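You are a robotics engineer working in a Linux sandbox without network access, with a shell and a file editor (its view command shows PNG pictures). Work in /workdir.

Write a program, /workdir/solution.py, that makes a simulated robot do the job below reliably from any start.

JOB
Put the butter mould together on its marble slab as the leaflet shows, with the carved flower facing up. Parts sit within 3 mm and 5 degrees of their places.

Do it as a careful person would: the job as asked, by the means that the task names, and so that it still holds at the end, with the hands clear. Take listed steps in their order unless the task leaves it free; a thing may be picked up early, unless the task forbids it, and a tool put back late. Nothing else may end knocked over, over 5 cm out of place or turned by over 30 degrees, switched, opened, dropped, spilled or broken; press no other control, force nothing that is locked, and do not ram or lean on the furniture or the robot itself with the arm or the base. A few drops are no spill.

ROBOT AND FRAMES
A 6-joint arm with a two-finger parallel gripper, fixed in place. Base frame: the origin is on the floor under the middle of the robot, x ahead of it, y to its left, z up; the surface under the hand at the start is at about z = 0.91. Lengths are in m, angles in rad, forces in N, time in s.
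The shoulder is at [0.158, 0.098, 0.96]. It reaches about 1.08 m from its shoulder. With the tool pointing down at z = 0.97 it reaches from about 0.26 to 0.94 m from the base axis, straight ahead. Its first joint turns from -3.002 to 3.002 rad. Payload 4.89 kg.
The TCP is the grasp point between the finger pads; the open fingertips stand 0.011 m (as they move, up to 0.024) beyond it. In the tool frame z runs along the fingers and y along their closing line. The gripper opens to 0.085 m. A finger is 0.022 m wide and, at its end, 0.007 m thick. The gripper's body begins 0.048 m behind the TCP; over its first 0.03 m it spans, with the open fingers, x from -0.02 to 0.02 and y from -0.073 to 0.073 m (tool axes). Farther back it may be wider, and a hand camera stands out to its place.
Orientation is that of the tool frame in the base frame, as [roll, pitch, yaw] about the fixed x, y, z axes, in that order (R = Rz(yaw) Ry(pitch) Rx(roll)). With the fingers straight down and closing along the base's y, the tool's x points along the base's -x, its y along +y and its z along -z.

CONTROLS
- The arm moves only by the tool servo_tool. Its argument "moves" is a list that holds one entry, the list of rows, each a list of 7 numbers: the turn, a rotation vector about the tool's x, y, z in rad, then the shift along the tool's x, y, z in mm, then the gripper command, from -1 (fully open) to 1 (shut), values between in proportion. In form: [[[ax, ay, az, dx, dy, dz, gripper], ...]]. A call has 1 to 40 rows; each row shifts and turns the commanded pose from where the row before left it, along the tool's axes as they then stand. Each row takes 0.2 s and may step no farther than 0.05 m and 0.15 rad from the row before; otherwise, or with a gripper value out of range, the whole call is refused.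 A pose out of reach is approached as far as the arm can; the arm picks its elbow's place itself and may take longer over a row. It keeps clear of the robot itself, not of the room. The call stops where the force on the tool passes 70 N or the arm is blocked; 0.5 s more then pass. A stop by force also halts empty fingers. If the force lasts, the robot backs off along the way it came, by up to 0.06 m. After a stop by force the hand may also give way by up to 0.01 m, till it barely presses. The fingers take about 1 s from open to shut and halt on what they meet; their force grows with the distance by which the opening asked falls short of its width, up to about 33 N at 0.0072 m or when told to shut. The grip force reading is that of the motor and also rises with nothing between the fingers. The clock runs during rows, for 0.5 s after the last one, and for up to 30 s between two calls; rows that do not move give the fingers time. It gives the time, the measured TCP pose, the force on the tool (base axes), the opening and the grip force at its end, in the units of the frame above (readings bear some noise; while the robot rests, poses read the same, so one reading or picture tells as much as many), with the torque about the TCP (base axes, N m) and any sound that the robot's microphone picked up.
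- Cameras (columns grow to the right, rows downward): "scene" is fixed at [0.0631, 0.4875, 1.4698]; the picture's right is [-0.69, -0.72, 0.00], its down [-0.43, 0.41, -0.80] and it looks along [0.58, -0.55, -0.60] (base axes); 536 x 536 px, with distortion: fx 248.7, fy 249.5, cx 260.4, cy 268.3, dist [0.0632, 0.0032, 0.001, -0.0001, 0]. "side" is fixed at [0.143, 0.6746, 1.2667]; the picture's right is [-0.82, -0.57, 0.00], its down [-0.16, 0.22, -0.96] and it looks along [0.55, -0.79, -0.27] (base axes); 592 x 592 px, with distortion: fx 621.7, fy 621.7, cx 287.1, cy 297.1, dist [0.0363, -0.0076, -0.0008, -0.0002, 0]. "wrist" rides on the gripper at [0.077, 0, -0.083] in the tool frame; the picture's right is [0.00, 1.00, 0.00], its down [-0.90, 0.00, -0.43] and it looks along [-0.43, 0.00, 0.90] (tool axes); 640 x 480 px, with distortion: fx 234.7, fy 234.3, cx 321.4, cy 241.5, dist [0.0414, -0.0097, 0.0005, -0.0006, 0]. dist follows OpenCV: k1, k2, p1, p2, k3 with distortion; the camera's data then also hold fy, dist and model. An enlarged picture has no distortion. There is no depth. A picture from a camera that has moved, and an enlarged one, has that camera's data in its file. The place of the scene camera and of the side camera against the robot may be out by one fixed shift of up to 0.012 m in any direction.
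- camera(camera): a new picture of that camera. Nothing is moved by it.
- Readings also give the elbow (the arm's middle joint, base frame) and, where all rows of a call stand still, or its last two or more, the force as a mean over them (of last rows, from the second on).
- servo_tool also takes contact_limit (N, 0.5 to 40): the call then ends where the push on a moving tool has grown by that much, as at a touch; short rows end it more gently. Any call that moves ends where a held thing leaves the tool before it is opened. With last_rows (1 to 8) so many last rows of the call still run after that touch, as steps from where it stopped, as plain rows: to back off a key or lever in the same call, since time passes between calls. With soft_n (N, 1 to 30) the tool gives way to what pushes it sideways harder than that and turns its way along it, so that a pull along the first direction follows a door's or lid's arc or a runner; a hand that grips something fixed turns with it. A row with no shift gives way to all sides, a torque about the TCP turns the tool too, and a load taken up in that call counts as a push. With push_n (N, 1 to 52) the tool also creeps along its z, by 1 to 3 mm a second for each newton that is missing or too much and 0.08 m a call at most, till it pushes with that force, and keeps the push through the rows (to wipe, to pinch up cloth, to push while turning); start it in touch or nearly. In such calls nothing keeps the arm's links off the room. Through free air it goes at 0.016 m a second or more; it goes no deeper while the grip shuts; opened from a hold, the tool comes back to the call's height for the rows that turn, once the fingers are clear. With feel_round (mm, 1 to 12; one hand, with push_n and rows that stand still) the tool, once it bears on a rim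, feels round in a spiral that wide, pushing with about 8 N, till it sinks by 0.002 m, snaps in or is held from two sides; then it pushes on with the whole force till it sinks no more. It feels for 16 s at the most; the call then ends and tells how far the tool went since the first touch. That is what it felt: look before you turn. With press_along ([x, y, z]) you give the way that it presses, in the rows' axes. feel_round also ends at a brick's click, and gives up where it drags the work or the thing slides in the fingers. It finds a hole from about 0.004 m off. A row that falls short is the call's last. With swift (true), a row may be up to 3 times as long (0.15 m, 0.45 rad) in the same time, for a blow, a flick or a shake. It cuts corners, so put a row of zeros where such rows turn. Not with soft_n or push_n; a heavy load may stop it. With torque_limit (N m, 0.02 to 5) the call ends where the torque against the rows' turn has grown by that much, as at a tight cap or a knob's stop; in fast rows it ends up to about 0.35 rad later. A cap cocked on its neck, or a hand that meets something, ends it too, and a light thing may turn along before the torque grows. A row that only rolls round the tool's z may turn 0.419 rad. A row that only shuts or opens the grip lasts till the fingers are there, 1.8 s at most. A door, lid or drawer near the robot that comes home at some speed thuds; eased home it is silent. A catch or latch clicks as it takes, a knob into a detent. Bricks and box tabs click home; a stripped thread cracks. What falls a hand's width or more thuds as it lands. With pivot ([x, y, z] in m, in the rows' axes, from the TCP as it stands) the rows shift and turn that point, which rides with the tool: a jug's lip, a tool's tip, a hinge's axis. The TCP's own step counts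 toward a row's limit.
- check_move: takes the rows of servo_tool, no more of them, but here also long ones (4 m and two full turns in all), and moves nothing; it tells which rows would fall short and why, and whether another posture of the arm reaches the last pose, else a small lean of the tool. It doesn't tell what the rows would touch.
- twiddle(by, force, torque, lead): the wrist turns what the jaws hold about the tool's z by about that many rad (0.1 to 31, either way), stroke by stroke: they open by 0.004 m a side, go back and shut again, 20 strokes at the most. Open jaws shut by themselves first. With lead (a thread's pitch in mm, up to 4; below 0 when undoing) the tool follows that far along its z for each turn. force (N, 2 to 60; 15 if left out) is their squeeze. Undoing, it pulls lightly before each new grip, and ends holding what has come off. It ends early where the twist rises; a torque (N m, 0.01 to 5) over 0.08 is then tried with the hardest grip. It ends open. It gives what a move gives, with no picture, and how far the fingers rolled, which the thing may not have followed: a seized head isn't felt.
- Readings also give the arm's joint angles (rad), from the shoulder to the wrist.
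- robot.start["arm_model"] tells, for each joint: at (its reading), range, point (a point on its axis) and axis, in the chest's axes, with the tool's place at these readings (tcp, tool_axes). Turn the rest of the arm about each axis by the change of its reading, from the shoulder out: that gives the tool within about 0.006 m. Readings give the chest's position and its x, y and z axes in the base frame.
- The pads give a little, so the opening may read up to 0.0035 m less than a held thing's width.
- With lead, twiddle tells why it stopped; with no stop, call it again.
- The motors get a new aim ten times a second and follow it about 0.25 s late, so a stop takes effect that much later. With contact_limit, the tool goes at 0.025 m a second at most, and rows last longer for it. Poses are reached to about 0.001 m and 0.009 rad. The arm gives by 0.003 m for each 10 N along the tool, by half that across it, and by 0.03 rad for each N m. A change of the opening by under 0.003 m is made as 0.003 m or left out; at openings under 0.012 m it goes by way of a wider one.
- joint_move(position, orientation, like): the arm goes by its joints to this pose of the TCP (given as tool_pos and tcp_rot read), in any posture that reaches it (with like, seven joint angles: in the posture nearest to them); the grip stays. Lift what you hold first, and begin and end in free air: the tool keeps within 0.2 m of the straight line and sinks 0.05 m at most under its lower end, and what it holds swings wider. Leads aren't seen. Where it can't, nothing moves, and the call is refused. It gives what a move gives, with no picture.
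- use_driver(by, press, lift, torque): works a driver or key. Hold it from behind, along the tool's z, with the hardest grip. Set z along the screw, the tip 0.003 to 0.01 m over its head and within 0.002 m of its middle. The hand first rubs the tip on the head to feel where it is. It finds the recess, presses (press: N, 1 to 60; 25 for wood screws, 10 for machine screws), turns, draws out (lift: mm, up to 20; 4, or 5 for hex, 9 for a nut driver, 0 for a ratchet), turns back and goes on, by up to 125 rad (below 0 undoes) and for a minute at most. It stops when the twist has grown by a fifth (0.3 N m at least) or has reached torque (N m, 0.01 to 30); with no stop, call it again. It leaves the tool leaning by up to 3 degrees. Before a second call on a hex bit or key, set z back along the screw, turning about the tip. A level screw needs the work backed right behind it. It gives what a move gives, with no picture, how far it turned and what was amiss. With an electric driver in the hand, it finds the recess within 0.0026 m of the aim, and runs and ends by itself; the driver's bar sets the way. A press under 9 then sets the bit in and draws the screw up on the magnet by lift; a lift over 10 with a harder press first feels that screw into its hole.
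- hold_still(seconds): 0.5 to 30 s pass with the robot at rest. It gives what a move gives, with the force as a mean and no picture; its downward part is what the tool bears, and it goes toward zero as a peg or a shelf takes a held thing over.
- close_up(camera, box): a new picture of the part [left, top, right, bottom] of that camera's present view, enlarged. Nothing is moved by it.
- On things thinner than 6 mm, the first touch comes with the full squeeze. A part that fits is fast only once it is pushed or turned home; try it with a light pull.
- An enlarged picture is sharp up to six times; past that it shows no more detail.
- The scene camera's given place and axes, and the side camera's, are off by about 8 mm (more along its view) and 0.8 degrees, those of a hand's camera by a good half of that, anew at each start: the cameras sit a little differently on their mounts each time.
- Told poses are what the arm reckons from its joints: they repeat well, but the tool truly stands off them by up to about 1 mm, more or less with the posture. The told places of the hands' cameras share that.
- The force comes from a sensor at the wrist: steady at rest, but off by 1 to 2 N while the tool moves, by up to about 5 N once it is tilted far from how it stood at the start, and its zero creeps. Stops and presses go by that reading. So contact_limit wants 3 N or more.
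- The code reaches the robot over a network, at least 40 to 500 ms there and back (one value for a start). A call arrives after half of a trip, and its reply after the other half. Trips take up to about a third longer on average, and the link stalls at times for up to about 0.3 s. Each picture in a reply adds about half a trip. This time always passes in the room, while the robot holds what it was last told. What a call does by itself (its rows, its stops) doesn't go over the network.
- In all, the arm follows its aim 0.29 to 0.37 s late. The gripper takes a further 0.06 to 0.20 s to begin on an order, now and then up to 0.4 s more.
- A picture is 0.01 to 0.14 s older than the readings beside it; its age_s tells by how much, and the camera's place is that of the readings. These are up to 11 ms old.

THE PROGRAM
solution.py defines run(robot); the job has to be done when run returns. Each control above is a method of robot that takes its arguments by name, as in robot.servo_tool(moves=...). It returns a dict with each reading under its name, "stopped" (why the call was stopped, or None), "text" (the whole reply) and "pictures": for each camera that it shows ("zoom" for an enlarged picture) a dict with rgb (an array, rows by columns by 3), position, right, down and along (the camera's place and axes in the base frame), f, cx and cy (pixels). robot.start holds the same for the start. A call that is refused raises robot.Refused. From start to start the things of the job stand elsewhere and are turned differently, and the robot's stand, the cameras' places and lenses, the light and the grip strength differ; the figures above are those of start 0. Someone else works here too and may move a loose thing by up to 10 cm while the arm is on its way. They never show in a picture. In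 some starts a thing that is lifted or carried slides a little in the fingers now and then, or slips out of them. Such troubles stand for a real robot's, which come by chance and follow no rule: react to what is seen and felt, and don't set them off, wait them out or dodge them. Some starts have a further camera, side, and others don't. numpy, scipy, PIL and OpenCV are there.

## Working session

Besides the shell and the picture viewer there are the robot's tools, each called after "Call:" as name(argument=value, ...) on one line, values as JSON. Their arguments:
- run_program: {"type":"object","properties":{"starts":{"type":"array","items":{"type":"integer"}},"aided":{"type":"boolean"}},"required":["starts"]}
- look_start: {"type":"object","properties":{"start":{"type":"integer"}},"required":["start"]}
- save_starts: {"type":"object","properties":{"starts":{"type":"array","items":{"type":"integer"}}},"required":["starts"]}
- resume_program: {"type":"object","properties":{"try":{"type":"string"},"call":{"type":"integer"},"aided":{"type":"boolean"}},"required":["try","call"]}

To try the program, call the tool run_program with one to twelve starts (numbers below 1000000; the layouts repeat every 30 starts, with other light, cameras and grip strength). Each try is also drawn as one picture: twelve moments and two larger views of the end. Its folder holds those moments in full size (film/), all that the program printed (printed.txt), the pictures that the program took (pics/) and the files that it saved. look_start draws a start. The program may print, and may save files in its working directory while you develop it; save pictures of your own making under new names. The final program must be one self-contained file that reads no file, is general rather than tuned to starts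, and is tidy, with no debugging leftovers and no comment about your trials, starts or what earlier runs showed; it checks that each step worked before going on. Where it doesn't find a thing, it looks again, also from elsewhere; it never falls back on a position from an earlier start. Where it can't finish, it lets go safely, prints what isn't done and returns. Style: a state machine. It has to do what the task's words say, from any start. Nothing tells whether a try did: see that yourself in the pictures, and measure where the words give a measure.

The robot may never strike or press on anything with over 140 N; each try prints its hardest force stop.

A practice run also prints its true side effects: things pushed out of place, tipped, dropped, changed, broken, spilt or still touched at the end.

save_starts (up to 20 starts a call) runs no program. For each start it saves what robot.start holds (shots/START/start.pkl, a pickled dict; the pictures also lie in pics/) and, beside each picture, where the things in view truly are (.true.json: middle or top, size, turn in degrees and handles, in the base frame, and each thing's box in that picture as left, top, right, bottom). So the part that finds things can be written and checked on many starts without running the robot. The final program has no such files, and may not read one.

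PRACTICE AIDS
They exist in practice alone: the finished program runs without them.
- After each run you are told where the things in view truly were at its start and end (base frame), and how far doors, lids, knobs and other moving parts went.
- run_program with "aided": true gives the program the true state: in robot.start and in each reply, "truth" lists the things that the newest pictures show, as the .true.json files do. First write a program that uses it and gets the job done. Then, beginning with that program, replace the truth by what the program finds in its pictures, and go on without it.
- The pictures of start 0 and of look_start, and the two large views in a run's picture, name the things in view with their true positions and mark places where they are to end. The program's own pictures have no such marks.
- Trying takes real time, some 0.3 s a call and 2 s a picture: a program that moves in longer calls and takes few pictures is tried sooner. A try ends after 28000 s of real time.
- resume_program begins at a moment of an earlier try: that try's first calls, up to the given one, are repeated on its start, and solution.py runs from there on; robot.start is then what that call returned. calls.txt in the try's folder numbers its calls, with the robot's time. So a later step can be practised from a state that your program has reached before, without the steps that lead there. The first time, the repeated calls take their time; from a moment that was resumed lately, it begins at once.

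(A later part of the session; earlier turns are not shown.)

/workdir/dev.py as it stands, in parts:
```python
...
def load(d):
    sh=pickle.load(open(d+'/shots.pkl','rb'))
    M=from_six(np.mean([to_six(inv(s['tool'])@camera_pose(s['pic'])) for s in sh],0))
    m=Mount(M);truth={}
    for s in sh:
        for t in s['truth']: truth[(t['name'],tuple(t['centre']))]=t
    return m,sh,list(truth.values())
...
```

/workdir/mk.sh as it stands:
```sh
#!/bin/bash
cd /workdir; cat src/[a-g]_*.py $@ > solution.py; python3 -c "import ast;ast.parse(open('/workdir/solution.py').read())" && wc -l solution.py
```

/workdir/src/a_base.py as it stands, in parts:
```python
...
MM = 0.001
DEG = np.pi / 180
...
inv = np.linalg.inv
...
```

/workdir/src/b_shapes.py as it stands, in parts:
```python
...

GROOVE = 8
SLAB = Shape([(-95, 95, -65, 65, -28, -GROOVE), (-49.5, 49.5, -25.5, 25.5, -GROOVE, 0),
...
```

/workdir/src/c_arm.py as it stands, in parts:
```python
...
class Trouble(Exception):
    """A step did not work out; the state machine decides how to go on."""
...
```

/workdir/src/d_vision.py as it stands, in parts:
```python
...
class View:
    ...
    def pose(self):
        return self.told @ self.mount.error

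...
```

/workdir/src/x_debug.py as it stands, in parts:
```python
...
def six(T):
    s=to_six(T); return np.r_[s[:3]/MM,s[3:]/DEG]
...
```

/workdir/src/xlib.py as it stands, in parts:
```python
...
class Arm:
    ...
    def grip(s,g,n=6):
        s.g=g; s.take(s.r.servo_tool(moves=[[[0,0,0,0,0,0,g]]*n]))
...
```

```bash
cd /workdir && cat src/f_plan.py src/g_job.py src/x_debug.py
```

```text
# ---------------------------------------------------------------- grips and ways

Grip = collections.namedtuple("Grip", "tool width opening")
Place = collections.namedtuple("Place", "name shape pose entry drop", defaults=[0])
HALF_TURN = turn(np.pi * Z)
RELEASE = 7 * MM

# The leaflet's order. Poses are in the slab's frame. Entry is the height over its place at which a part meets the
# others; drop is the height at which the fingers have to let go of it.
PLACES = [Place("flower block", BLOCK, np.eye(4), 8 * MM)]
PLACES += [Place("long wall", LONG_WALL, side @ shift([0, 32 * MM, -GROOVE * MM]), (18 + GROOVE) * MM)
           for side in (np.eye(4), HALF_TURN)]
PLACES += [Place("short wall", SHORT_WALL, side @ shift([55 * MM, 0, -GROOVE * MM]) @ turn(np.pi / 2 * Z), 66 * MM)
           for side in (np.eye(4), HALF_TURN)]
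PLACES += [Place("collar", COLLAR, shift((50 - GROOVE) * MM * Z), 16 * MM, 10 * MM),
           Place("presser", PRESSER, shift(18 * MM * Z), (48 - GROOVE) * MM)]


class Part:
    """A thing on the counter, with the place in the mould that it has been seen to fill."""

    def __init__(self, shape, T):
        self.shape, self.pose, self.place = shape, T, None

    def __iter__(self):
        return iter((self.shape, self.pose))

    @property
    def middle(self):
        return apply(self.pose, self.shape.middle)

    @property
    def up(self):
        return up_axis(self.pose)


def make_grip(tip, closing, approach, width, spare):
    """A grip in a part's frame, from the point between the fingertips (mm, like width and spare)."""
    tcp = np.asarray(tip) * MM - approach * fingertip(width * MM)
    tool = pose(tcp, np.transpose([np.cross(closing, approach), closing, approach]))
    return Grip(tool, width * MM, min(width + spare, 85) * MM)


def upright_grips(shape):
    """Grips from above that suit the assembly, the better ones first. The camera is on the side of the part's +x."""
    spots, width, spares = {
        BLOCK: ([(x, 0, 5) for x in (0, 15, -15, 28, -28)], 50, (16, 9)),
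        LONG_WALL: ([(x, 0, 53) for x in (20, 0, 32, -20, -32)], 12, (16, 8)),
        SHORT_WALL: ([(0, 0, 44), (0, 0, 50)], 10, (16, 7)),
        COLLAR: ([(0, 45, 8), (0, -45, 8)], 12, (16, 8)),
        PRESSER: ([(0, 0, 62)], 35, (20,))}[shape]
    for pitch, spot, spare in itertools.product(np.array([0, 15, -15, 30, -30]) * DEG, spots, spares):
        tip = spot + 11 * abs(np.sin(pitch)) * Z
        grip = make_grip(tip, -Y, -np.cos(pitch) * Z - np.sin(pitch) * X, width, spare)
        yield grip
        yield grip._replace(tool=about(shape.middle, np.pi * Z) @ grip.tool)


def turning_grips(shape, up, then):
    """Slanted grips that hold a part both with one axis up and, after a quarter turn, with another."""
    body = shape.high[:2].max(0), shape.low[:2].min(0)
    middle, half = (body[0] + body[1]) / 2 / MM, (body[0] - body[1]) / 2 / MM
    closing = np.cross(up, then)
    width = round(2 * abs(half @ closing))
    for depth, inset, slant, spare, sign in itertools.product(
            (18, 12, 8, 5, 2.5, 0), (14, 30, 55), np.array([45, 35, 55]) * DEG, (18, 9), (1, -1)):
        tip = middle + up * (abs(half @ up) - depth) + then * (abs(half @ then) - inset)
        if depth < 2 * abs(half @ up) - 6 and inset < abs(half @ then):
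            yield make_grip(tip, sign * closing, -np.cos(slant) * up - np.sin(slant) * then, width, spare)


def next_up(part):
    """The axes that may point up after the next quarter turn of a part that has to be set upright."""
    if part.up[1] and part.shape.size[0] < 0.075 or part.up[0]:
        return [Z]
    return [X, -X]


class Planner:
    """Chooses poses and ways that the arm reaches and that keep clear of everything known."""

    LIFT = 0.08

    def __init__(self, arm):
        self.arm, self.ground, self.things = arm, None, []

    def reach(self, tool):
        return self.arm.kinematics.solve(tool, self.arm.joints)

    def margin(self, shape, T, skip=None, room=4 * MM):
        """Above 1 where a shape has all the room that it should have, below 0 where it collides."""
        points = apply(T, shape.skin)
        margins = [self.ground.height(points).min() / (room / 2), self.ground.distance(points).min() / (15 * MM)]
        return min(margins + [gap(shape, T, *thing) / room for thing in self.things if thing is not skip])

    def tool_margin(self, tool, opening, skip=None, room=4 * MM):
        """The margin of the hand and of the arm behind it."""
        joints = self.reach(tool)
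        if joints is None:
            return -np.inf
        _, axes, points = self.arm.kinematics.forward(joints)
        corners = [*points[2:5], points[5] - 0.1 * axes[5], points[5]]
        links = np.concatenate([np.linspace(a, b, 6) for a, b in zip(corners, corners[1:])])
        free = [self.ground.distance(links), self.ground.height(links)]
        free += [shape.distance(apply(inv(T), links)) for shape, T in self.things]
        return min((np.min(free) - 0.05) / (15 * MM), self.margin(gripper(round(opening / MM)), tool, skip, room))

    def grip_margin(self, part, grip, T, opening, enough):
        """The margin of a grip on a part at a pose, and on the way down to it."""
        margin = np.inf
        for lift, gape in ((0, grip.width), (0, opening), (0.025, opening), (self.LIFT, opening)):
            margin = min(margin, self.tool_margin(shift(lift * Z) @ T @ grip.tool, gape, part))
            if margin <= enough:
                break
        return margin

    def choose(self, part, grips, goals):
        """The first grip and goal that leave room at both ends; else the roomiest that will do."""
        best, choice = 0.25, None
        for grip in grips:
            if gap(gripper(round(grip.width / MM)), grip.tool, part.shape, np.eye(4)) < -0.8 * MM:
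                continue
            taking = self.grip_margin(part, grip, part.pose, grip.opening, best)
            for goal in goals if taking > best else ():
                margin = min(taking, self.grip_margin(part, grip, goal, grip.width + RELEASE, best))
                if margin > best:
                    best, choice = margin, (grip, goal)
                if best >= min(taking, 1):
                    break
            if best >= 1:
                break
        if choice is None:
            raise Trouble("no grip leaves room for the hand")
        return choice

    def free_spots(self, part):
        """Roomy spots of bare counter well within reach."""
        room = ndimage.distance_transform_edt(self.ground.bare)[::10, ::10] * CELL
        spots = GRID[::10, ::10][room > 0.08] + COUNTER * Z
        spots = spots[np.all([shape.distance(apply(inv(T), spots)) > 0.11 for shape, T in self.things], 0)]
        costs = norm(spots - part.middle, axis=1) + 4 * np.maximum(np.abs(norm(spots[:, :2], axis=1) - 0.58) - 0.08, 0)
        chosen = []
        for spot in spots[np.argsort(costs)]:
            if len(chosen) < 3 and all(norm(spot - other) > 0.1 for other in chosen):
                chosen.append(spot)
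        return chosen

    def resting_poses(self, part, up):
        """Poses on free spots with an axis of the part pointing up."""
        rest = standing(part.shape, pose(axes=Rotation.align_vectors([Z], [up])[0].as_matrix()))
        return [shift(spot) @ turn(yaw * DEG * Z) @ rest for spot in self.free_spots(part) for yaw in range(0, 360, 45)]

    def way(self, goal, load=None, held=None):
        """Corners of the lowest and shortest way to a tool pose that is free; else of the roomiest."""
        start, best, choice = self.arm.aim, -np.inf, None
        ways = [[goal]]
        for lift, pull in sorted(itertools.product((0, 0.04, 0.08, 0.14, 0.2), (0, 0.08, 0.18)), key=sum):
            level = max(start[2, 3], goal[2, 3]) + lift
            ways.append([shift((level - T[2, 3]) * Z - pull * outward(T[:3, 3]) * (norm(T[:2, 3]) > 0.55)) @ T
                         for T in (start, goal)] + [goal])
        for corners in ways:
            margin = np.inf
            for tool in self.arm.path(corners, 0.03) or [None]:
                margin = -np.inf if tool is None else min(margin, self.tool_margin(tool, self.arm.width, load, 12 * MM))
                if load and margin > best:
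                    margin = min(margin, self.margin(load.shape, tool @ held, load, 12 * MM))
                if margin <= best:
                    break
            if margin > best + 0.05:
                best, choice = margin, corners
            if best >= 0.8:
                break
        if choice is None:
            raise Trouble("no way leads there")
        return choice


def outward(point):
    return np.r_[point[:2] / norm(point[:2]), 0]


def leaning(place, yaw, lean):
    """A tool pose that points down, or leans away from the base."""
    return shift(place) @ turn(lean * DEG * np.cross(outward(np.asarray(place)), Z)) @ turn(yaw * DEG * Z) @ DOWN


# ---------------------------------------------------------------- the job

class Eye:
    """Takes pictures with the hand camera."""

    LEVEL = COUNTER + 0.3

    def __init__(self, arm, planner):
        self.arm, self.planner = arm, planner
        told = inv(arm.pose) @ camera_pose(arm.robot.start["pictures"]["wrist"])
        along = told[:3, 2] * (1 - Y) / norm(told[:3, 2] * (1 - Y))
        self.mount = Mount(pose(told[:3, 3] * (1 - Y), np.transpose([Y, np.cross(along, Y), along])))
        self.lens = self.view(arm.robot.start["pictures"]["wrist"])

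    def view(self, picture, width=None):
        return View(picture, self.mount, self.arm.width if width is None else width)

    def picture(self):
        return self.arm.robot.camera(camera="wrist")["pictures"]["wrist"]

    def pixels(self, tool, points):
        return self.lens.pixels(apply(inv(tool @ self.mount.told @ self.mount.error), points))

    def close_up(self, points, border=16):
        """An enlarged view that takes in some points."""
        pixels, size = self.pixels(self.arm.pose, points), np.array(self.lens.rgb.shape[1::-1])
        low, high = np.clip([pixels.min(0) - border, pixels.max(0) + border], 0, size)
        extent = size * np.clip(((high - low) / size).max(), 1 / 6, 0.9)
        low = np.clip((low + high - extent) / 2, 0, size - extent)
        box = [int(value) for value in (*low, *(low + extent))]
        return self.view(self.arm.robot.close_up(camera="wrist", box=box)["pictures"]["zoom"])

    def vantage(self, point, offset):
        """A tool pose, above everything, from which the camera sees a point from about a given side."""
        options = []
        for nearer, yaw, lean in itertools.product((0, 0.04, 0.08, 0.13, 0.2), range(-165, 180, 30), (0, 20)):
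            eye = point + offset - nearer * outward(point)
            tool = leaning(eye, yaw, lean)
            tool[:3, 3] = np.r_[(eye - tool[:3, :3] @ self.mount.told[:3, 3])[:2], self.LEVEL]
            column, row = (self.pixels(tool, point) - self.lens.centre) / self.lens.focal
            if abs(column) < 0.55 and -0.6 < row < -0.02:
                sight = np.linspace(point, apply(tool, self.mount.told[:3, 3]), 12)[2:]
                hidden = self.planner.ground.distance(sight).min() < 0.01
                options.append((25 * nearer + lean / 30 + 4 * hidden + 0.6 * apart(self.arm.aim, tool)[1], tool))
        for _, tool in sorted(options, key=lambda option: option[0]):
            if self.planner.reach(tool) is not None:
                return tool
        raise Trouble("a part is too far away to look at")


class Job:
    """The state machine: each state is a method that returns the next state, or None at the end."""

    # Tool x, y, yaw and lean for the pictures that map the counter.
    SURVEY = [(0.72, -0.2, 90, 0), (0.5, -0.28, 0, 0), (0.5, 0, 0, 0), (0.5, 0.28, 0, 0), (0.78, -0.02, 0, 0),
              (0.74, 0.2, -90, 0), (0.88, 0.05, -130, 20), (0.87, -0.17, -170, 20)]

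    def __init__(self, robot):
        self.arm = Arm(robot)
        self.planner = Planner(self.arm)
        self.eye = Eye(self.arm, self.planner)
        self.slab = self.part = self.held = self.grip = self.place = self.goal = None
        self.parts, self.troubles = [], 0

    def run(self):
        state = self.survey
        while state:
            try:
                state = state()
            except (Trouble, self.arm.robot.Refused) as trouble:
                print(f"{state.__name__}: {trouble}")
                self.troubles += 1
                state = self.recover if self.troubles < 14 else None
        for place in self.open_places():
            print(f"Not done: the {place.name} is not in its place.")

    # ---- helpers

    def open_places(self):
        return [place for place in PLACES if not any(part.place is place for part in self.parts)]

    def others(self, thing):
        return [other for other in self.planner.things if other is not thing]

    def travel(self, goal):
        load = self.part if self.held is not None else None
        if not self.arm.swing(self.planner.way(goal, load, self.held), 0.03 if load else 0.04):
            raise Trouble("the arm was stopped on its way")
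        if load:
            self.feel_hold()

    def rise(self):
        """Goes up to the level for looking, and nearer to the base where the arm needs that."""
        for level in (min(self.arm.pose[2, 3] + 0.07, Eye.LEVEL), Eye.LEVEL):
            for pull in np.arange(0, 0.2, 0.02):
                goal = shift((level - self.arm.aim[2, 3]) * Z - pull * outward(self.arm.aim[:3, 3])) @ self.arm.aim
                if self.planner.reach(goal) is not None:
                    break
            else:
                goal = shift((level - self.arm.aim[2, 3]) * Z) @ self.arm.aim
            self.arm.slide(goal, 0.04)

    def feel_hold(self):
        if abs(self.arm.width + 1.5 * MM - self.grip.width) > 4 * MM:
            self.held = None
            raise Trouble("the fingers do not hold the part")
        self.part.pose = self.arm.pose @ self.held

    def views_of(self, thing, offsets):
        views = []
        for offset in offsets:
            self.travel(self.eye.vantage(thing.middle, offset))
            views.append(self.eye.close_up(apply(thing.pose, thing.shape.skin)))
        return views

    def move_slab(self, T):
        for part in self.parts:
            if part.place:
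                part.pose = T @ inv(self.slab.pose) @ part.pose
        self.slab.pose = T

    # ---- states

    def survey(self):
        """Maps the counter and finds the slab and the loose parts."""
        self.arm.opening = 0.085
        self.rise()
        pictures = []
        for x, y, yaw, lean in self.SURVEY:
            stop = leaning([x, y, Eye.LEVEL + 0.01], yaw, lean)
            if self.planner.reach(stop) is not None and self.arm.swing([stop]):
                pictures.append(self.eye.picture())
        self.eye.mount.balance([self.eye.view(picture) for picture in pictures])
        if self.slab is None:
            self.slab = Part(SLAB, self.calibrate([self.eye.view(picture) for picture in pictures]))
        views = [self.eye.view(picture) for picture in pictures]
        self.parts = [part for part in self.parts if part.place]
        seen = fit(SLAB, self.slab.pose, views, FLAT, 8 * MM, self.parts)
        if seen.share < 0.6:
            for T in search(SLAB, views, 1, []):
                self.move_slab(T)
        for shape in (COLLAR, BLOCK, PRESSER, LONG_WALL, SHORT_WALL):
            count = sum(place.shape is shape for place in self.open_places())
            if count:
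                self.parts += [Part(shape, T) for T in search(shape, views, count, [self.slab, *self.parts])]
        self.planner.things = [self.slab, *self.parts]
        self.planner.ground = Ground(views, self.planner.things)
        return self.choose

    def calibrate(self, views):
        """Looks at the slab from four sides, to learn how the camera truly sits and where the slab lies."""
        for slab in search(SLAB, views, 1, []):
            views = []
            for yaw, pitch in ((-100, 15), (0, 25), (0, 0), (100, 15)):
                tool = shift(slab[:3, 3]) @ turn(yaw * DEG * Z) @ DOWN @ turn(pitch * DEG * Y)
                tool = tool @ shift(-apply(self.eye.mount.told, 0.28 * Z))
                if self.planner.reach(tool) is not None and self.arm.swing([tool]):
                    views.append(self.eye.close_up(apply(slab, SLAB.skin), 30))
            slab, misfit = calibrate(self.eye.mount, slab, views)
            if len(views) > 2 and misfit < 1.5 * MM:
                return slab
        raise Trouble("the slab is not seen clearly")

    def choose(self):
        """Takes up the leaflet's next step."""
        if not self.open_places():
            return self.finish
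        self.place = self.open_places()[0]
        loose = [part for part in self.parts if part.shape is self.place.shape and not part.place]
        if not loose:
            raise Trouble(f"the {self.place.name} is not in sight")
        self.part = min(loose, key=lambda part: norm(part.middle[:2]) + (part.up[2] < 1))
        return self.inspect

    def inspect(self):
        """Looks at the part from both sides, to tell exactly how it stands."""
        part = self.part
        across = outward(part.pose[:3, 2 if part.up[1] else 1])
        views = self.views_of(part, [0.11 * across, -0.11 * across])
        seen = identify(part.shape, part.pose, views, self.others(part), 7 * MM)
        if seen.share < 0.55:
            raise Trouble(f"the {self.place.name} is no longer where it was seen")
        part.pose = seen.pose
        return self.plan

    def plan(self):
        """Chooses a grip, and where the part goes with it: into the mould, or first onto its next side."""
        part = self.part
        if part.shape is SHORT_WALL and part.up.sum() < 0 and not part.up[1]:
            part.pose = part.pose @ about(SHORT_WALL.middle, np.pi * Y)
        if part.up[2] == 1:
            places = [place for place in self.open_places() if place.shape is part.shape]
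            turns = [np.eye(4)] if part.shape is LONG_WALL else [np.eye(4), HALF_TURN]
            goals = {(place.pose @ T).tobytes(): (place, T) for place in places for T in turns}.values()
            poses = [self.slab.pose @ shift(place.drop * Z) @ place.pose @ T for place, T in goals]
            self.grip, goal = self.planner.choose(part, upright_grips(part.shape), poses)
            place, T = next(item for item, option in zip(goals, poses) if option is goal)
            self.place, self.goal = place, place.pose @ T
        return self.take

    def take(self):
        """Grips the part and lifts it, after a last look from close by."""
        arm, part, grip = self.arm, self.part, self.grip
        arm.opening = grip.opening
        self.travel(shift(Planner.LIFT * Z) @ part.pose @ grip.tool)
        view = self.eye.close_up(apply(part.pose, part.shape.skin))
        seen = fit(part.shape, part.pose, [view], [2 * MM, 2 * MM, 0.5 * MM, 0.01, 0.01, 0.03], 4 * MM, self.others(part))
        if seen.share < 0.5:
            raise Trouble(f"the {self.place.name} is no longer where it was seen")
        part.pose = seen.pose
        goal = arm.pose @ inv(view.tool) @ part.pose @ grip.tool
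        arm.slide(shift(0.035 * Z) @ goal, 0.015)
        if not arm.slide(goal, 0.004, contact_limit=5) and apart(arm.pose, goal)[0] > 3 * MM:
            raise Trouble("the fingers met something on their way down")
        arm.set_fingers(0, 5)
        self.held = inv(grip.tool)
        self.feel_hold()
        arm.slide(shift(0.015 * Z) @ arm.aim, 0.005)
        arm.slide(shift((Planner.LIFT - 0.015) * Z) @ arm.aim, 0.015)
        self.feel_hold()
        return self.carry

    def carry(self):
        """Brings the part over its place and lines it up by sight."""
        arm, part = self.arm, self.part
        hover = shift((self.place.entry + 12 * MM) * Z) @ self.goal
        self.travel(shift(0.02 * Z) @ self.slab.pose @ hover @ inv(self.held))
        for _ in range(4):
            view = self.eye.close_up(apply(self.slab.pose, SLAB.skin))
            self.look_at_hold(view)
            seen = fit(SLAB, self.slab.pose, [view], [2 * MM, 2 * MM, 0.5 * MM, 0.003, 0.003, 0.01], 3 * MM, self.parts)
            if seen.share < 0.5:
                raise Trouble("the slab is no longer where it was seen")
            self.move_slab(seen.pose)
            self.seat = arm.pose @ inv(view.tool) @ self.slab.pose @ self.goal
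            distance, angle = apart(part.pose, self.slab.pose @ hover)
            if distance < 1.5 * MM and angle < 0.7 * DEG:
                return self.insert
            goal = self.seat @ inv(self.goal) @ hover @ inv(self.held)
            arm.slide(goal @ inv(arm.pose) @ arm.aim, 0.008)
            self.feel_hold()
        return self.insert

    def look_at_hold(self, view):
        """Measures how the part sits between the fingers."""
        part = self.part
        spread = [4 * MM, 0.5 * MM, 3 * MM, 0.006, 0.08, 0.006]
        seen = fit(part.shape, view.tool @ self.held, [view], spread, 5 * MM, frame=view.tool)
        if seen.share < 0.4:
            raise Trouble("the part has shifted too far in the fingers")
        part.pose, self.held = seen.pose, inv(view.tool) @ seen.pose

    def height(self):
        """How far the held part stands over its seat."""
        return (self.arm.pose @ self.held)[2, 3] - self.seat[2, 3]

    def insert(self):
        arm, drop = self.arm, self.place.drop
        for attempt in range(4):
            goal = shift((self.height() - drop + (0 if drop else 1 * MM)) * -Z) @ arm.aim
            through = arm.slide(goal, 0.0012, contact_limit=4)
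            self.feel_hold()
            if through or self.height() < drop + 2.5 * MM:
                return self.release
            down = (-arm.aim[2, :3]).tolist()
            arm.follow([arm.aim] * 3, push_n=8, feel_round=3, press_along=down)
            arm.aim = arm.pose
        raise Trouble("the part does not go in")

    def release(self):
        arm = self.arm
        arm.set_fingers(self.grip.width + RELEASE, 4)
        self.held = None
        arm.slide(shift(0.025 * Z) @ arm.aim, 0.008)
        arm.slide(shift((Planner.LIFT - 0.025) * Z) @ arm.aim, 0.02)
        return self.check

    def check(self):
        """Looks whether the part sits in its place."""
        part = self.part
        view = self.eye.close_up(apply(self.slab.pose, SLAB.skin))
        self.move_slab(fit(SLAB, self.slab.pose, [view], FLAT, 3 * MM, self.parts).pose)
        seen = fit(part.shape, part.pose, [view], ROUGH, 4 * MM, self.others(part))
        part.pose = seen.pose
        distance, angle = apart(self.slab.pose @ self.goal, seen.pose)
        if distance < 2.5 * MM and angle < 2.5 * DEG:
            part.place = self.place
        return self.choose

    def recover(self):
        return None

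    def finish(self):
        self.rise()


FLAT = [0.01, 0.01, 0.5 * MM, 0.003, 0.003, 0.1]


def run(robot):
    Job(robot).run()

import pickle,time,sys
np.set_printoptions(precision=2,suppress=True,linewidth=200)
NAME={id(v):k for k,v in list(globals().items()) if isinstance(v,Shape)}
LOG=open('log.txt','w')
def log(*a): print(*a,file=LOG,flush=True)
def six(T):
    s=to_six(T); return np.r_[s[:3]/MM,s[3:]/DEG]
def draw(view,items):
    img=np.clip(view.rgb,0,255).astype(np.uint8)
    for shape,T in items:
        ok=~shape.hides(shape.points+1e-4*(shape.faces_a+shape.faces_b),apply(inv(T),view.pose[:3,3]))
        for u in view.project(apply(T,shape.points[ok])):
            if np.abs(u).max()<5000: cv2.circle(img,tuple(np.round(u*16).astype(int)),10,(0,255,0),-1,cv2.LINE_AA,4)
    return img
class Spy:
    def __init__(s,robot): s.r=robot;s.n=0;s.job=None;s.state='';s.pics=[]
    def __getattr__(s,n):
        f=getattr(s.r,n)
        if n in('start','Refused'): return f
        def g(**k):
            o=f(**k);s.n+=1;j=s.job
            if n in('camera','close_up'):
                s.pics.append(dict(n=s.n,state=s.state,pic=list(o['pictures'].values())[0],width=j.arm.width,tool=j.arm.pose,truth=o.get('truth')))
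            elif s.state in VERBOSE or o['stopped']:
                P=pose(o['tool_pos'],Rotation.from_euler('xyz',o['tcp_rot']).as_matrix());e='';F=np.array(o.get('mean force',o['wrist_force']));M=np.array(o['wrist_torque'])
                if j.held is not None and getattr(j,'seat',None) is not None and s.state not in('take',):
                    e=six(inv(j.seat)@P@j.held);F=j.seat[:3,:3].T@F;M=j.seat[:3,:3].T@M
                log('    #%d t%.0f'%(s.n,o['t']),len(k.get('moves',[[]])[0]),{a:b for a,b in k.items() if a not in('moves','press_along')} or '',e,'F',F.round(1),'M',M,'w%.1f'%(o['width']/MM),o['stopped'] or '')
                if 'feel_round' in k: log('      ',o['text'].split('\nt:')[0][:400].replace('\n',' | '))
            return o
        return g
VERBOSE=('insert','release')
_fit=fit
def fit(shape,guess,views,spread,reach=6*MM,others=(),frame=None):
    f=_fit(shape,guess,views,spread,reach,others,frame)
    if len(views)==1 and SPY.state!='survey':
        log('    fit #%d'%SPY.n,NAME[id(shape)],'%.2f'%f.share,six(inv(guess)@f.pose))
        cv2.imwrite('fit_%03d_%s.jpg'%(SPY.n,NAME[id(shape)]),draw(views[0],[(shape,f.pose)])[...,::-1])
        FITS.append((SPY.n,NAME[id(shape)],guess,spread,reach,[(NAME[id(s)],T) for s,T in others],frame,f.pose))
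    return f
FITS=[]
def wrap(name):
    f=getattr(Job,name)
    def g(self):
        SPY.state=name;log('%s #%d t%.0f'%(name,SPY.n,self.arm.reply['t']),self.place.name if self.place and name!='choose' else '')
        if name in('inspect','take','carry','insert'): dump(self,'state_%03d.pkl'%SPY.n,name)
        try: r=f(self)
        except Trouble as e: log('  TROUBLE',e);raise
        if name=='plan': log('   grip',six(self.grip.tool@inv(DOWN)),self.grip.opening)
        if name=='check' and self.goal is not None: log('   result',six(inv(self.slab.pose@self.goal)@self.part.pose),bool(self.part.place))
        return r
    g.__name__=name;setattr(Job,name,g)
def dump(job,file,name):
    pass
for _n in 'survey choose inspect plan take carry insert release check recover finish set_down press_home'.split():
    if hasattr(Job,_n): wrap(_n)
def run(robot):
    global SPY
    SPY=Spy(robot);job=Job(SPY);SPY.job=job
    try: job.run()
    finally:
        m=job.eye.mount
        pickle.dump(dict(pics=SPY.pics,fits=FITS,mount=(m.told,m.error,m.white)),open('data.pkl','wb'))
        print('troubles',job.troubles,'cpu %.0f'%time.process_time())
```

```bash
cd /workdir && ls runs | tail -8 && tail -40 runs/012_start1/log.txt && cat dev.py && ls runs/012_start1 | head -20
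```

```text
011_start22
011_start24
011_start25
011_start31
011_start4
011_start8
012_start1
012_start5
    fit #166 SLAB 0.97 [ 0.32 -0.3  -0.    0.01  0.01  0.02]
insert #166 t394 long wall
    #167 t402 34 {'contact_limit': 4} [-0.2  -0.1  -1.51  0.03 -0.38  0.16] F [ 0.9  0.  -1.1] M [-0.01  0.11  0.02] w12.0 
release #167 t402 long wall
    #168 t404 4  [-0.2  -0.1  -1.51  0.03 -0.38  0.16] F [ 1.   0.1 -0.4] M [-0.01  0.16  0.03] w19.1 
    #169 t405 5   F [-0.6  0.  -0.4] M [ 0.01 -0.07  0.  ] w19.1 
    #170 t407 4   F [-1.   0.2 -0.5] M [-0.01 -0.14  0.02] w19.1 
check #170 t407 long wall
    fit #171 SLAB 0.97 [-0.04  0.06  0.1  -0.02  0.01 -0.01]
    fit #171 LONG_WALL 0.94 [ 0.44 -1.39 -2.86 -0.74  0.   -0.2 ]
   result [ 0.44 -0.73 -4.25 -0.74 -0.4  -0.04] False
choose #171 t407 
inspect #171 t407 long wall
plan #175 t415 long wall
   grip [  20.     0.    77.5    0.    -0.  -180. ] 0.028
take #175 t415 long wall
    fit #177 LONG_WALL 0.95 [-0.19 -0.47  0.09 -0.19  0.06 -0.06]
carry #182 t430 long wall
    fit #184 LONG_WALL 0.84 [ 1.92  0.07  1.06  0.08 -0.69 -0.02]
    fit #184 SLAB 0.97 [ 0.05 -0.19 -0.08  0.01  0.01  0.  ]
    fit #186 LONG_WALL 0.88 [0.03 0.03 0.44 0.05 0.07 0.02]
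    fit #186 SLAB 0.97 [-0.09  0.14 -0.17  0.02  0.01 -0.01]
insert #186 t433 long wall
    #187 t442 35 {'contact_limit': 4} [-0.52  0.15 -2.12  0.28  0.01  0.15] F [ 1.1  0.2 -0.9] M [-0.06  0.13 -0.  ] w12.0 
release #187 t442 long wall
    #188 t443 4  [-0.52  0.15 -2.02  0.28  0.01  0.15] F [ 0.9  0.2 -0.2] M [-0.03  0.13 -0.  ] w19.1 
    #189 t445 5   F [-0.7 -0.3 -0.4] M [ 0.06 -0.09  0.02] w19.1 
    #190 t447 4   F [-0.8 -0.3 -0.5] M [ 0.04 -0.13  0.01] w19.1 
check #190 t447 long wall
    fit #191 SLAB 0.97 [-0.04  0.09  0.35 -0.03 -0.01  0.  ]
    fit #191 LONG_WALL 0.95 [ 0.77 -1.17 -1.7  -0.86 -0.55 -0.23]
   result [ 0.55 -0.34 -4.   -0.55 -0.56 -0.11] False
choose #191 t447 
inspect #191 t447 long wall
plan #195 t454 long wall
   grip [  20.     0.    77.5    0.    -0.  -180. ] 0.028
take #195 t454 long wall
    fit #197 LONG_WALL 0.96 [-0.34 -0.54  0.1  -0.05  0.13 -0.03]
  TROUBLE the fingers do not hold the part
recover #200 t466 long wall
import pickle,glob,time,sys
for _f in('a_base','b_shapes','c_arm','d_vision','e_find'):
    try: _src=open(f'/workdir/src/{_f}.py').read()
    except FileNotFoundError: continue
    exec(compile(_src,_f,'exec'))
np.set_printoptions(precision=2,suppress=True,linewidth=200)
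def draw(view,items,scale=1):
    img=cv2.resize(np.clip(view.rgb,0,255).astype(np.uint8),None,fx=scale,fy=scale,interpolation=cv2.INTER_CUBIC)
    for shape,T in items:
        ok=~shape.hides(shape.points+1e-4*(shape.faces_a+shape.faces_b),apply(inv(T),view.pose[:3,3]))
        for u in view.project(apply(T,shape.points[ok])):
            if np.abs(u).max()<5000: cv2.circle(img,tuple(np.round(((u+.5)*scale-.5)*16).astype(int)),8,(0,255,0),-1,cv2.LINE_AA,4)
    cs,_=cv2.findContours(cv2.resize(view.free,None,fx=scale,fy=scale),cv2.RETR_LIST,cv2.CHAIN_APPROX_NONE);cv2.drawContours(img,cs,-1,(255,0,255),1)
    return img
def save(name,ims,cols=3):
    ims=list(ims)
    while len(ims)%cols: ims.append(ims[0]*0)
    cv2.imwrite(f'/workdir/v/{name}.png',np.vstack([np.hstack(ims[k:k+cols]) for k in range(0,len(ims),cols)])[...,::-1])
def load(d):
    sh=pickle.load(open(d+'/shots.pkl','rb'))
    M=from_six(np.mean([to_six(inv(s['tool'])@camera_pose(s['pic'])) for s in sh],0))
    m=Mount(M);truth={}
    for s in sh:
        for t in s['truth']: truth[(t['name'],tuple(t['centre']))]=t
    return m,sh,list(truth.values())
SETS=sorted(glob.glob('/workdir/runs/00[78]_start*'))
NAMES={'marble slab':SLAB,'carved flower block':BLOCK,'long mould wall':LONG_WALL,'short mould wall':SHORT_WALL,'mould collar':COLLAR,'butter presser':PRESSER}
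def truth_poses(t):
    """candidate poses for a truth item"""
    s=NAMES[t['name']];out=[]
    yaw=t['yaw']*DEG+(np.pi/2 if s is SHORT_WALL else 0)
    if t['tilt']>45: Rs=[turn(yaw*Z)@turn(k*np.pi/2*X) for k in(1,-1)]+[turn((yaw+np.pi)*Z)@turn(k*np.pi/2*X) for k in(1,-1)]
    else: Rs=[turn(yaw*Z)]
    return s,[shift(t['centre'])@R@shift(-s.middle) for R in Rs]
def getset(d):
    m,sh,truth=load(d); m.error=pickle.load(open(d+'/X.pkl','rb'))
    m.balance([View(s['pic'],m,s['width']) for s in sh if s['name']=='survey'])
    return m,[View(s['pic'],m,s['width']) for s in sh if s['name']=='survey'],[t for t in truth if t['name'] in NAMES]

def match(shape,T,truth):
    c=apply(T,shape.middle)
    ts=[t for t in truth if NAMES[t['name']] is shape]
    if not ts: return None
    t=min(ts,key=lambda t:norm(c-t['centre']))
    yaw=t['yaw']*DEG+(np.pi/2 if shape is SHORT_WALL else 0)
    dy=(np.degrees(np.arctan2(T[1,0],T[0,0])-yaw)+90)%180-90
    return (c-t['centre'])/MM,dy,np.degrees(np.arccos(T[2,2])),t['tilt']
LABEL={v:k for k,v in NAMES.items()}
for _f in('f_plan','g_job'): exec(compile(open(f'/workdir/src/{_f}.py').read(),_f,'exec'))
DATA=sorted(glob.glob('/workdir/runs/01[01]_start*'),key=lambda d:int(d.split('start')[1]))
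def getdata(d):
    D=pickle.load(open(d+'/data.pkl','rb'));m=Mount(D['mount'][0]);m.error,m.white=D['mount'][1:]
    D['m']=m;D['things']=[(globals()[n],T) for n,T in D['things']];D['truth']=[t for t in D['truth'] if t['name'] in NAMES]
    D['view']=lambda k:View(D['shots'][k]['pic'],m,D['shots'][k]['width'])
    return D
def full_err(shape,T,truth):
    c=apply(T,shape.middle);t=min([t for t in truth if NAMES[t['name']] is shape],key=lambda t:norm(c-t['centre']))
    yaw=t['yaw']*DEG+(np.pi/2 if shape is SHORT_WALL else np.pi);per=360 if shape is LONG_WALL else 180
    return (c-t['centre'])/MM,(np.degrees(np.arctan2(T[1,0],T[0,0])-yaw)+per/2)%per-per/2,np.degrees(np.arccos(abs(T[2,2]) if shape is SHORT_WALL else T[2,2]))-t['tilt']
calls.txt
data.pkl
film
film.png
fit_033_BLOCK.jpg
fit_040_BLOCK.jpg
fit_040_SLAB.jpg
fit_042_BLOCK.jpg
fit_042_SLAB.jpg
fit_047_BLOCK.jpg
fit_047_SLAB.jpg
fit_055_LONG_WALL.jpg
fit_062_LONG_WALL.jpg
fit_062_SLAB.jpg
fit_064_LONG_WALL.jpg
fit_064_SLAB.jpg
fit_069_LONG_WALL.jpg
fit_069_SLAB.jpg
fit_075_LONG_WALL.jpg
fit_082_LONG_WALL.jpg
```

```bash
cd /workdir && head -80 runs/012_start1/log.txt; tail -8 runs/012_start1/calls.txt | cut -c1-400; ls runs/012_start1/pics | tail -5; ls runs/012_start1/film
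```

```text
survey #0 t0 
choose #26 t64 
inspect #26 t64 flower block
plan #30 t94 flower block
   grip [ 33.48   0.    28.29  23.49   0.   178.46] 0.066
take #30 t94 flower block
    fit #33 BLOCK 0.94 [-0.63 -0.35  0.07  0.02 -0.12 -0.14]
carry #38 t118 flower block
    fit #40 BLOCK 0.83 [-1.2   0.03 -0.58  0.06 -0.27  0.05]
    fit #40 SLAB 0.97 [-0.42 -0.15 -0.27  0.04  0.14  0.  ]
    fit #42 BLOCK 0.83 [-0.08 -0.06 -0.01  0.05  0.09  0.09]
    fit #42 SLAB 0.86 [0.08 0.05 0.09 0.04 0.02 0.01]
insert #42 t128 flower block
    #43 t133 18 {'contact_limit': 4} [-0.19 -0.49  0.33 -0.22  0.21  0.42] F [-0.2 -0.2  0.9] M [ 0.07 -0.   -0.02] w49.9 
release #43 t133 flower block
    #44 t135 4  [-0.19 -0.49  0.33 -0.22  0.21  0.42] F [ 0.1 -0.4  1.2] M [ 0.06 -0.03  0.  ] w57.5 
    #45 t137 5   F [-0.3  0.8  0.4] M [-0.12 -0.02 -0.05] w57.5 
    #46 t139 4   F [-0.1  0.6  0.6] M [-0.1   0.   -0.02] w57.5 
check #46 t139 flower block
    fit #47 SLAB 0.98 [ 0.12  0.21 -0.03 -0.01 -0.11 -0.05]
    fit #47 BLOCK 0.94 [ 0.3  -0.34 -0.83  0.21 -0.77  0.08]
   result [ 0.   -0.22 -0.67 -0.06 -0.52  0.5 ] True
choose #47 t139 
inspect #47 t139 long wall
plan #52 t154 long wall
   grip [  20.     0.    77.5    0.    -0.  -180. ] 0.028
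take #52 t154 long wall
    fit #55 LONG_WALL 0.95 [-0.45  0.36  0.23  0.13 -0.   -0.12]
carry #60 t176 long wall
    fit #62 LONG_WALL 0.87 [-2.19  0.25 -1.43  0.16  0.2   0.04]
    fit #62 SLAB 0.96 [ 0.23  0.2   0.13  0.02 -0.08  0.02]
    fit #64 LONG_WALL 0.89 [ 0.08  0.12 -0.1   0.12 -0.08 -0.01]
    fit #64 SLAB 0.97 [ 0.05 -0.24  0.14  0.01 -0.    0.01]
insert #64 t182 long wall
    #65 t190 34 {'contact_limit': 4} [-0.3   0.16 -1.58  0.19 -0.11  0.11] F [ 0.6 -0.3 -0.2] M [0.03 0.04 0.01] w12.0 
release #65 t190 long wall
    #66 t192 4  [ 0.17 -0.32 -1.71 -0.15 -0.45  0.11] F [ 0.6 -0.2  0.1] M [ 0.02  0.08 -0.01] w19.1 
    #67 t194 5   F [-0.5 -0.4 -0.1] M [ 0.07 -0.07 -0.01] w19.1 
    #68 t196 4   F [-0.9  0.1  0. ] M [ 0.04 -0.13 -0.01] w19.1 
check #68 t196 long wall
    fit #69 SLAB 0.97 [-0.18  0.15  0.1  -0.01 -0.05 -0.02]
    fit #69 LONG_WALL 0.95 [-0.48 -1.01 -3.14 -0.45  0.24 -0.07]
   result [-0.51 -0.5  -5.12 -0.3   0.17  0.01] False
choose #69 t196 
inspect #69 t196 long wall
plan #73 t203 long wall
   grip [  20.     0.    77.5    0.    -0.  -180. ] 0.028
take #73 t203 long wall
    fit #75 LONG_WALL 0.95 [-0.16 -0.62  0.04 -0.15  0.07 -0.07]
carry #80 t218 long wall
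    fit #82 LONG_WALL 0.87 [-1.94 -0.23 -0.46 -0.22 -0.03 -0.04]
    fit #82 SLAB 0.97 [ 0.06 -0.18 -0.12  0.02 -0.01  0.05]
    fit #84 LONG_WALL 0.87 [ 0.31 -0.19  0.42 -0.18 -0.5   0.01]
    fit #84 SLAB 0.97 [ 0.26  0.08 -0.02  0.02  0.01  0.01]
insert #84 t222 long wall
    #85 t229 35 {'contact_limit': 4} [-0.1   0.32  4.78 -0.   -0.51  0.01] F [-0.7 -0.7 -0.9] M [-0.01  0.08 -0.  ] w12.0 stopped in row 32: the force on the tool changed by as much as was asked; the commanded pose now lies on the row's line, as far along as the tool got
    #86 t241 3 {'push_n': 8, 'feel_round': 3} [-0.54 -2.08 -7.3   1.03 -0.8   0.12] F [-0.6 -0.5  6.7] M [ 0.08 -0.03 -0.05] w12.4 stopped in row 3: it sank and bears again, or is held from two sides; the commanded pose is now the measured one
       t: 240.7 | tool_pos: [0.5874, -0.2199, 1.0007] | tcp_rot: [-3.115, -0.005, 3.014] | wrist_force: [-1.1, -2.0, 0.2] | mean force: [0.63, 0.39, 6.69] | wrist_torque: [-0.08, 0.04, -0.05] | width: 0.0124 | grip_force: 20.9 | joint angles: [-0.62, 0.206, 0.0, 1.714, 1.927, 1.597, -0.494] | elbow: [0.1351, -0.0449, 1.376] | joints allow a turn about the tool's z of: [3.491, -2.443] | the tool went since the first touch: [0.
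    #87 t243 7 {'contact_limit': 4} [-0.8  -2.   -0.85  0.97 -0.91  0.12] F [ 0.7  1.5 -1.1] M [ 0.04 -0.03 -0.09] w12.0 
release #87 t243 long wall
    #88 t245 4  [-1.42 -2.69 -0.65  0.97 -0.91  0.12] F [0.4 0.4 0.2] M [-0.03  0.04 -0.  ] w19.1 
    #89 t247 5   F [-0.4  0.1 -0.1] M [ 0.   -0.05 -0.01] w19.1 
    #90 t248 4   F [-0.7  0.1  0. ] M [ 0.02 -0.09 -0.01] w19.1 
check #90 t248 long wall
    fit #91 SLAB 0.97 [-0.26 -0.06  0.02 -0.01 -0.04 -0.05]
    fit #91 LONG_WALL 0.90 [-0.15  0.99 -4.03 -1.19  0.99 -0.14]
   result [-0.87 -0.2  -4.94 -0.19  0.14 -0.03] False
choose #91 t248 
inspect #91 t248 long wall
plan #95 t256 long wall
   grip [  20.     0.    77.5    0.    -0.  -180. ] 0.028
take #95 t256 long wall
    fit #97 LONG_WALL 0.95 [ 0.14 -0.52  0.08 -0.19  0.08 -0.06]
carry #102 t271 long wall
    fit #104 LONG_WALL 0.80 [ 0.65  0.3  -0.75  0.27 -0.2   0.02]
    fit #104 SLAB 0.97 [ 0.07  0.1  -0.03  0.02  0.01 -0.  ]
    fit #106 LONG_WALL 0.88 [ 0.08  0.13  0.01  0.15 -0.03  0.01]
    fit #106 SLAB 0.97 [-0.19 -0.24 -0.11  0.01  0.02  0.01]
insert #106 t275 long wall
    #107 t283 34 {'contact_limit': 4} [-0.59 -0.09 -1.6   0.26 -0.08  0.07] F [ 1.1 -0.2 -0.4] M [0.   0.12 0.03] w12.0 
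193 451.4 s close_up
194 454.4 s servo_tool
195 454.6 s close_up
196 458.7 s servo_tool
197 458.9 s close_up
198 460.7 s servo_tool
199 463.5 s servo_tool
200 465.8 s servo_tool
226_zoom.png
228_zoom.json
228_zoom.png
230_zoom.json
230_zoom.png
00_0s.png
01_21s.png
02_47s.png
03_89s.png
04_118s.png
05_148s.png
06_203s.png
07_243s.png
08_286s.png
09_340s.png
10_402s.png
11_466s.png
```

```bash
cd /workdir && python3 -c "
import json
d=json.load(open('shots/1/pics/000_scene.true.json')) if False else None
import glob
f=glob.glob('shots/1/**/*.true.json',recursive=True);print(f)
print(open(f[0]).read()[:1800])
"; cat runs/012_start5/log.txt | grep -v '^    fit' | cut -c1-200 | head -60
```

```text
['shots/1/pics/000_wrist.true.json', 'shots/1/pics/000_side.true.json', 'shots/1/pics/000_scene.true.json']
{"time_s": 0.0, "things": [{"name": "marble slab", "centre": [0.612, -0.194, 0.928], "size": [0.19, 0.13, 0.036], "yaw": -8.0, "tilt": 0, "foot_top_z": [0.91, 0.946], "box": [79, 157, 200, 285]}, {"name": "long mould wall", "centre": [0.771, -0.118, 0.943], "size": [0.136, 0.017, 0.066], "yaw": 107.0, "tilt": 0, "foot_top_z": [0.91, 0.976], "box": [183, 287, 252, 321]}, {"name": "short mould wall", "centre": [0.905, 0.01, 0.953], "size": [0.01, 0.061, 0.066], "yaw": -90.0, "tilt": 0, "foot_top_z": [0.92, 0.986], "box": [280, 340, 291, 391]}, {"name": "long mould wall", "centre": [0.747, 0.098, 0.953], "size": [0.136, 0.017, 0.066], "yaw": 76.0, "tilt": 0, "foot_top_z": [0.92, 0.986], "box": [290, 282, 371, 326]}, {"name": "short mould wall", "centre": [0.905, -0.05, 0.953], "size": [0.01, 0.061, 0.066], "yaw": -90.0, "tilt": 0, "foot_top_z": [0.92, 0.986], "box": [247, 341, 263, 391]}, {"name": "carved flower block", "centre": [0.656, 0.271, 0.929], "size": [0.098, 0.05, 0.018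], "yaw": -86.0, "tilt": 0, "foot_top_z": [0.92, 0.938], "box": [401, 235, 469, 269]}, {"name": "mould collar", "centre": [0.64, 0.043, 0.925], "size": [0.162, 0.102, 0.016], "yaw": 88.0, "tilt": 5, "foot_top_z": [0.91, 0.941], "box": [246, 210, 349, 274]}, {"name": "butter presser", "centre": [0.738, 0.278, 0.962], "size": [0.097, 0.049, 0.084], "yaw": -86.0, "tilt": 0, "foot_top_z": [0.92, 1.004], "box": [399, 276, 458, 315]}, {"name": "butter print board", "centre": [0.704, 0.178, 0.915], "size": [0.3, 0.14, 0.01], "yaw": -86.0, "tilt": 0, "foot_top_z": [0.91, 0.92], "box": [287, 231, 466, 304]}]}
survey #0 t0 
choose #26 t67 
inspect #26 t67 flower block
plan #30 t96 flower block
   grip [ 33.48   0.    28.29  23.49   0.   178.46] 0.066
take #30 t96 flower block
carry #38 t120 flower block
insert #42 t130 flower block
    #43 t135 19 {'contact_limit': 4} [-0.12 -0.07  2.46  0.09  0.05  0.08] F [-0.5  0.5 -0.5] M [-0.05  0.    0.02] w49.9 stopped in row 18: the force on the tool changed by as much as was asked; the 
release #43 t135 flower block
    #44 t137 4  [-0.09 -0.15  2.66 -0.4   0.05  0.15] F [0.3 0.4 0.3] M [-0.03 -0.01  0.02] w57.6 
    #45 t139 5   F [ 0.1 -0.2 -0.3] M [0.01 0.06 0.  ] w57.6 
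    #46 t141 4   F [ 0.2 -0.4 -0.3] M [0.05 0.05 0.01] w57.6 
check #46 t141 flower block
   result [ 0.03  0.15 -0.84 -0.04  0.08 -0.06] True
choose #47 t141 
inspect #47 t141 long wall
plan #51 t154 long wall
   grip [  20.     0.    77.5    0.    -0.  -180. ] 0.028
take #51 t154 long wall
carry #59 t177 long wall
insert #63 t187 long wall
    #64 t195 34 {'contact_limit': 4} [ 0.2   0.21 -1.43 -0.11 -0.03  0.08] F [0.3 0.1 0.2] M [-0.01  0.05 -0.01] w12.0 
release #64 t195 long wall
    #65 t197 4  [ 0.2   0.21 -1.43 -0.11 -0.03  0.08] F [0.2 0.1 0.6] M [-0.03  0.04 -0.01] w19.2 
    #66 t199 5   F [-0.1 -0.2 -0.3] M [ 0.03  0.01 -0.02] w19.2 
    #67 t201 4   F [-0.2 -0.3 -0.6] M [ 0.03  0.   -0.01] w19.2 
check #67 t201 long wall
   result [-0.33 -0.51 -5.13 -0.74  0.17  0.12] False
choose #68 t201 
inspect #68 t201 long wall
plan #72 t208 long wall
   grip [  20.     0.    77.5    0.    -0.  -180. ] 0.028
take #72 t208 long wall
carry #79 t224 long wall
insert #83 t228 long wall
    #84 t236 34 {'contact_limit': 4} [ 0.1  -0.29 -1.6  -0.03  0.1  -0.26] F [ 0.6 -0.  -1. ] M [0.07 0.05 0.  ] w12.0 
release #84 t236 long wall
    #85 t238 4  [ 0.11  0.03 -1.6   0.2   0.1  -0.26] F [ 0.3  0.1 -0.3] M [-0.01  0.01 -0.  ] w19.2 
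    #86 t240 5   F [-0.9 -1.  -0.3] M [ 0.13 -0.1  -0.01] w19.2 
    #87 t242 4   F [ 0.7 -0.5 -0.1] M [ 0.07  0.11 -0.02] w19.2 
check #87 t242 long wall
   result [-1.23 -0.25 -6.14 -0.24  0.68 -0.02] False
choose #88 t242 
inspect #88 t242 long wall
plan #92 t249 long wall
   grip [  20.     0.    77.5    0.    -0.  -180. ] 0.028
take #92 t249 long wall
carry #99 t265 long wall
insert #103 t269 long wall
    #104 t277 34 {'contact_limit': 4} [-0.27  0.76 -1.05  0.13  0.25 -0.09] F [ 0.6  0.8 -0.2] M [-0.1   0.05  0.02] w12.0 
release #104 t277 long wall
    #105 t279 4  [-0.27  0.76 -1.05  0.13  0.25 -0.09] F [0.6 0.8 0.4] M [-0.05  0.07 -0.01] w19.2 
    #106 t281 5   F [-0.8  0.2 -0.8] M [-0.04 -0.09 -0.03] w19.2 
    #107 t282 4   F [ 0.1 -1.  -0.2] M [ 0.13  0.06 -0.03] w19.2 
check #107 t282 long wall
   result [-0.4  -0.37 -5.3  -0.9   0.15 -0.  ] False
choose #108 t282 
inspect #108 t282 long wall
plan #112 t290 long wall
```

View /workdir/runs/012_start1/film.png

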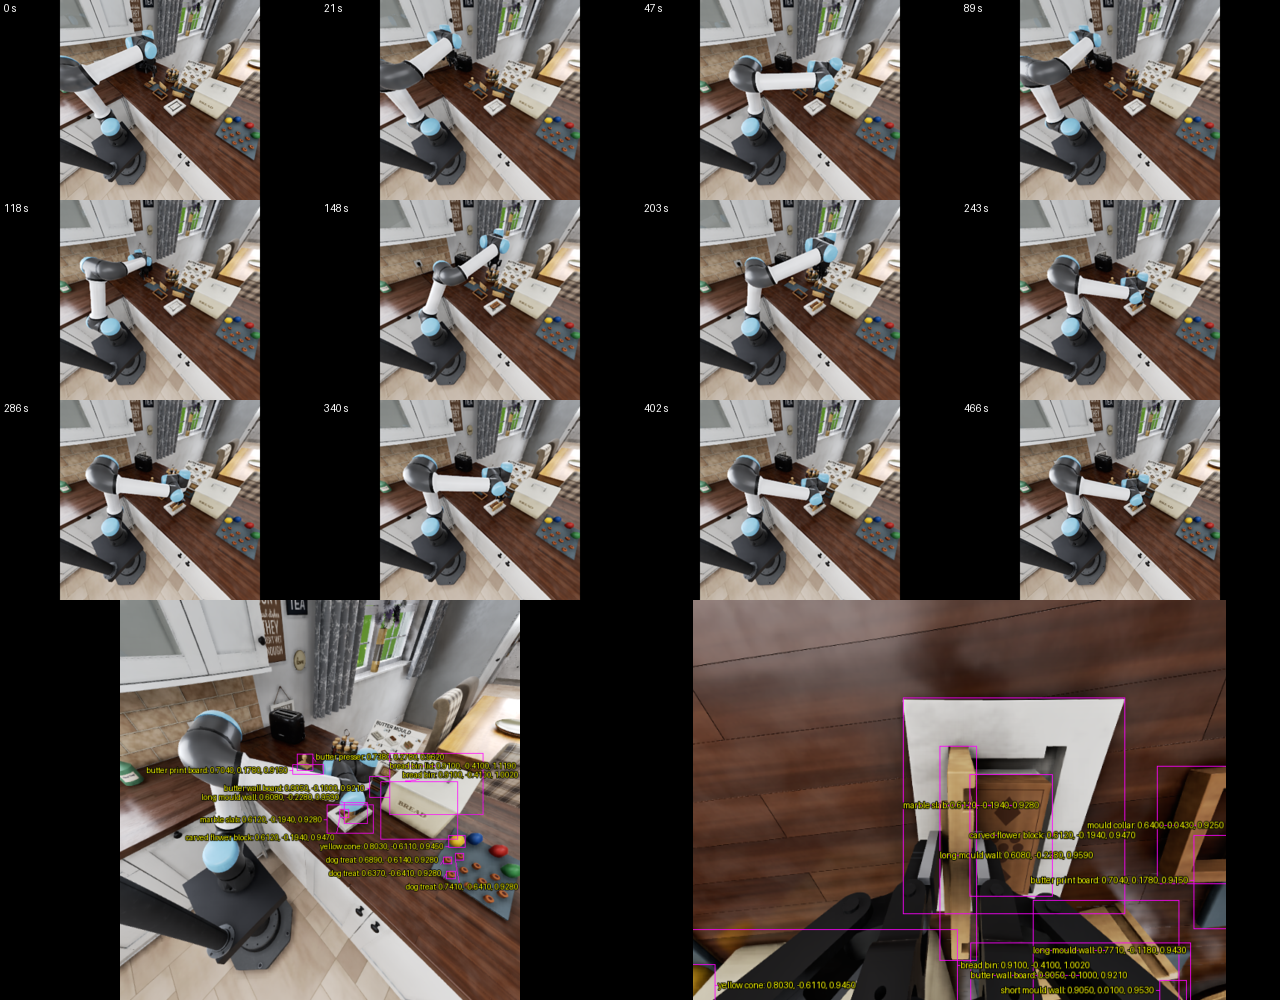

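```bash
cd /workdir && sed -i 's/^GROOVE = 8/GROOVE = 12/' src/b_shapes.py && sed -i 's/LONG_WALL: (\[(x, 0, 53)/LONG_WALL: ([(x, 0, 55.5)/' src/f_plan.py && python3 - <<'E'
p='/workdir/src/g_job.py';s=open(p).read()
s=s.replace("""        if distance < 2.5 * MM and angle < 2.5 * DEG:
            part.place = self.place
        return self.choose
""","""        if distance > 2.8 * MM or angle > 2.5 * DEG:
            raise Trouble(f"the {self.place.name} does not sit in its place")
        part.place = self.place
        return self.choose
""")
open(p,'w').write(s)
p='/workdir/src/x_debug.py';s=open(p).read()
s=s.replace("VERBOSE=('insert','release')","VERBOSE=('insert','release','take')")
s=s.replace("s.state not in('take',):\n                    e=six(inv(j.seat)@P@j.held);F=j.seat[:3,:3].T@F;M=j.seat[:3,:3].T@M","s.state not in('take',):\n                    e=six(inv(j.seat)@P@j.held);F=j.seat[:3,:3].T@F;M=j.seat[:3,:3].T@M\n                if s.state=='take' and j.held is None: e=six(inv(j.part.pose@j.grip.tool)@P)")
s=s.replace("o['stopped'] or '')","(o['stopped'] or '')[:60])")
s=s.replace("o['text'].split('\\nt:')[0][:400].replace('\\n',' | ')","o['text'][o['text'].find('the tool went'):][:200].replace('\\n',' | ')")
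open(p,'w').write(s)
E
./mk.sh src/x_debug.py
```

```text
1170 solution.py
```

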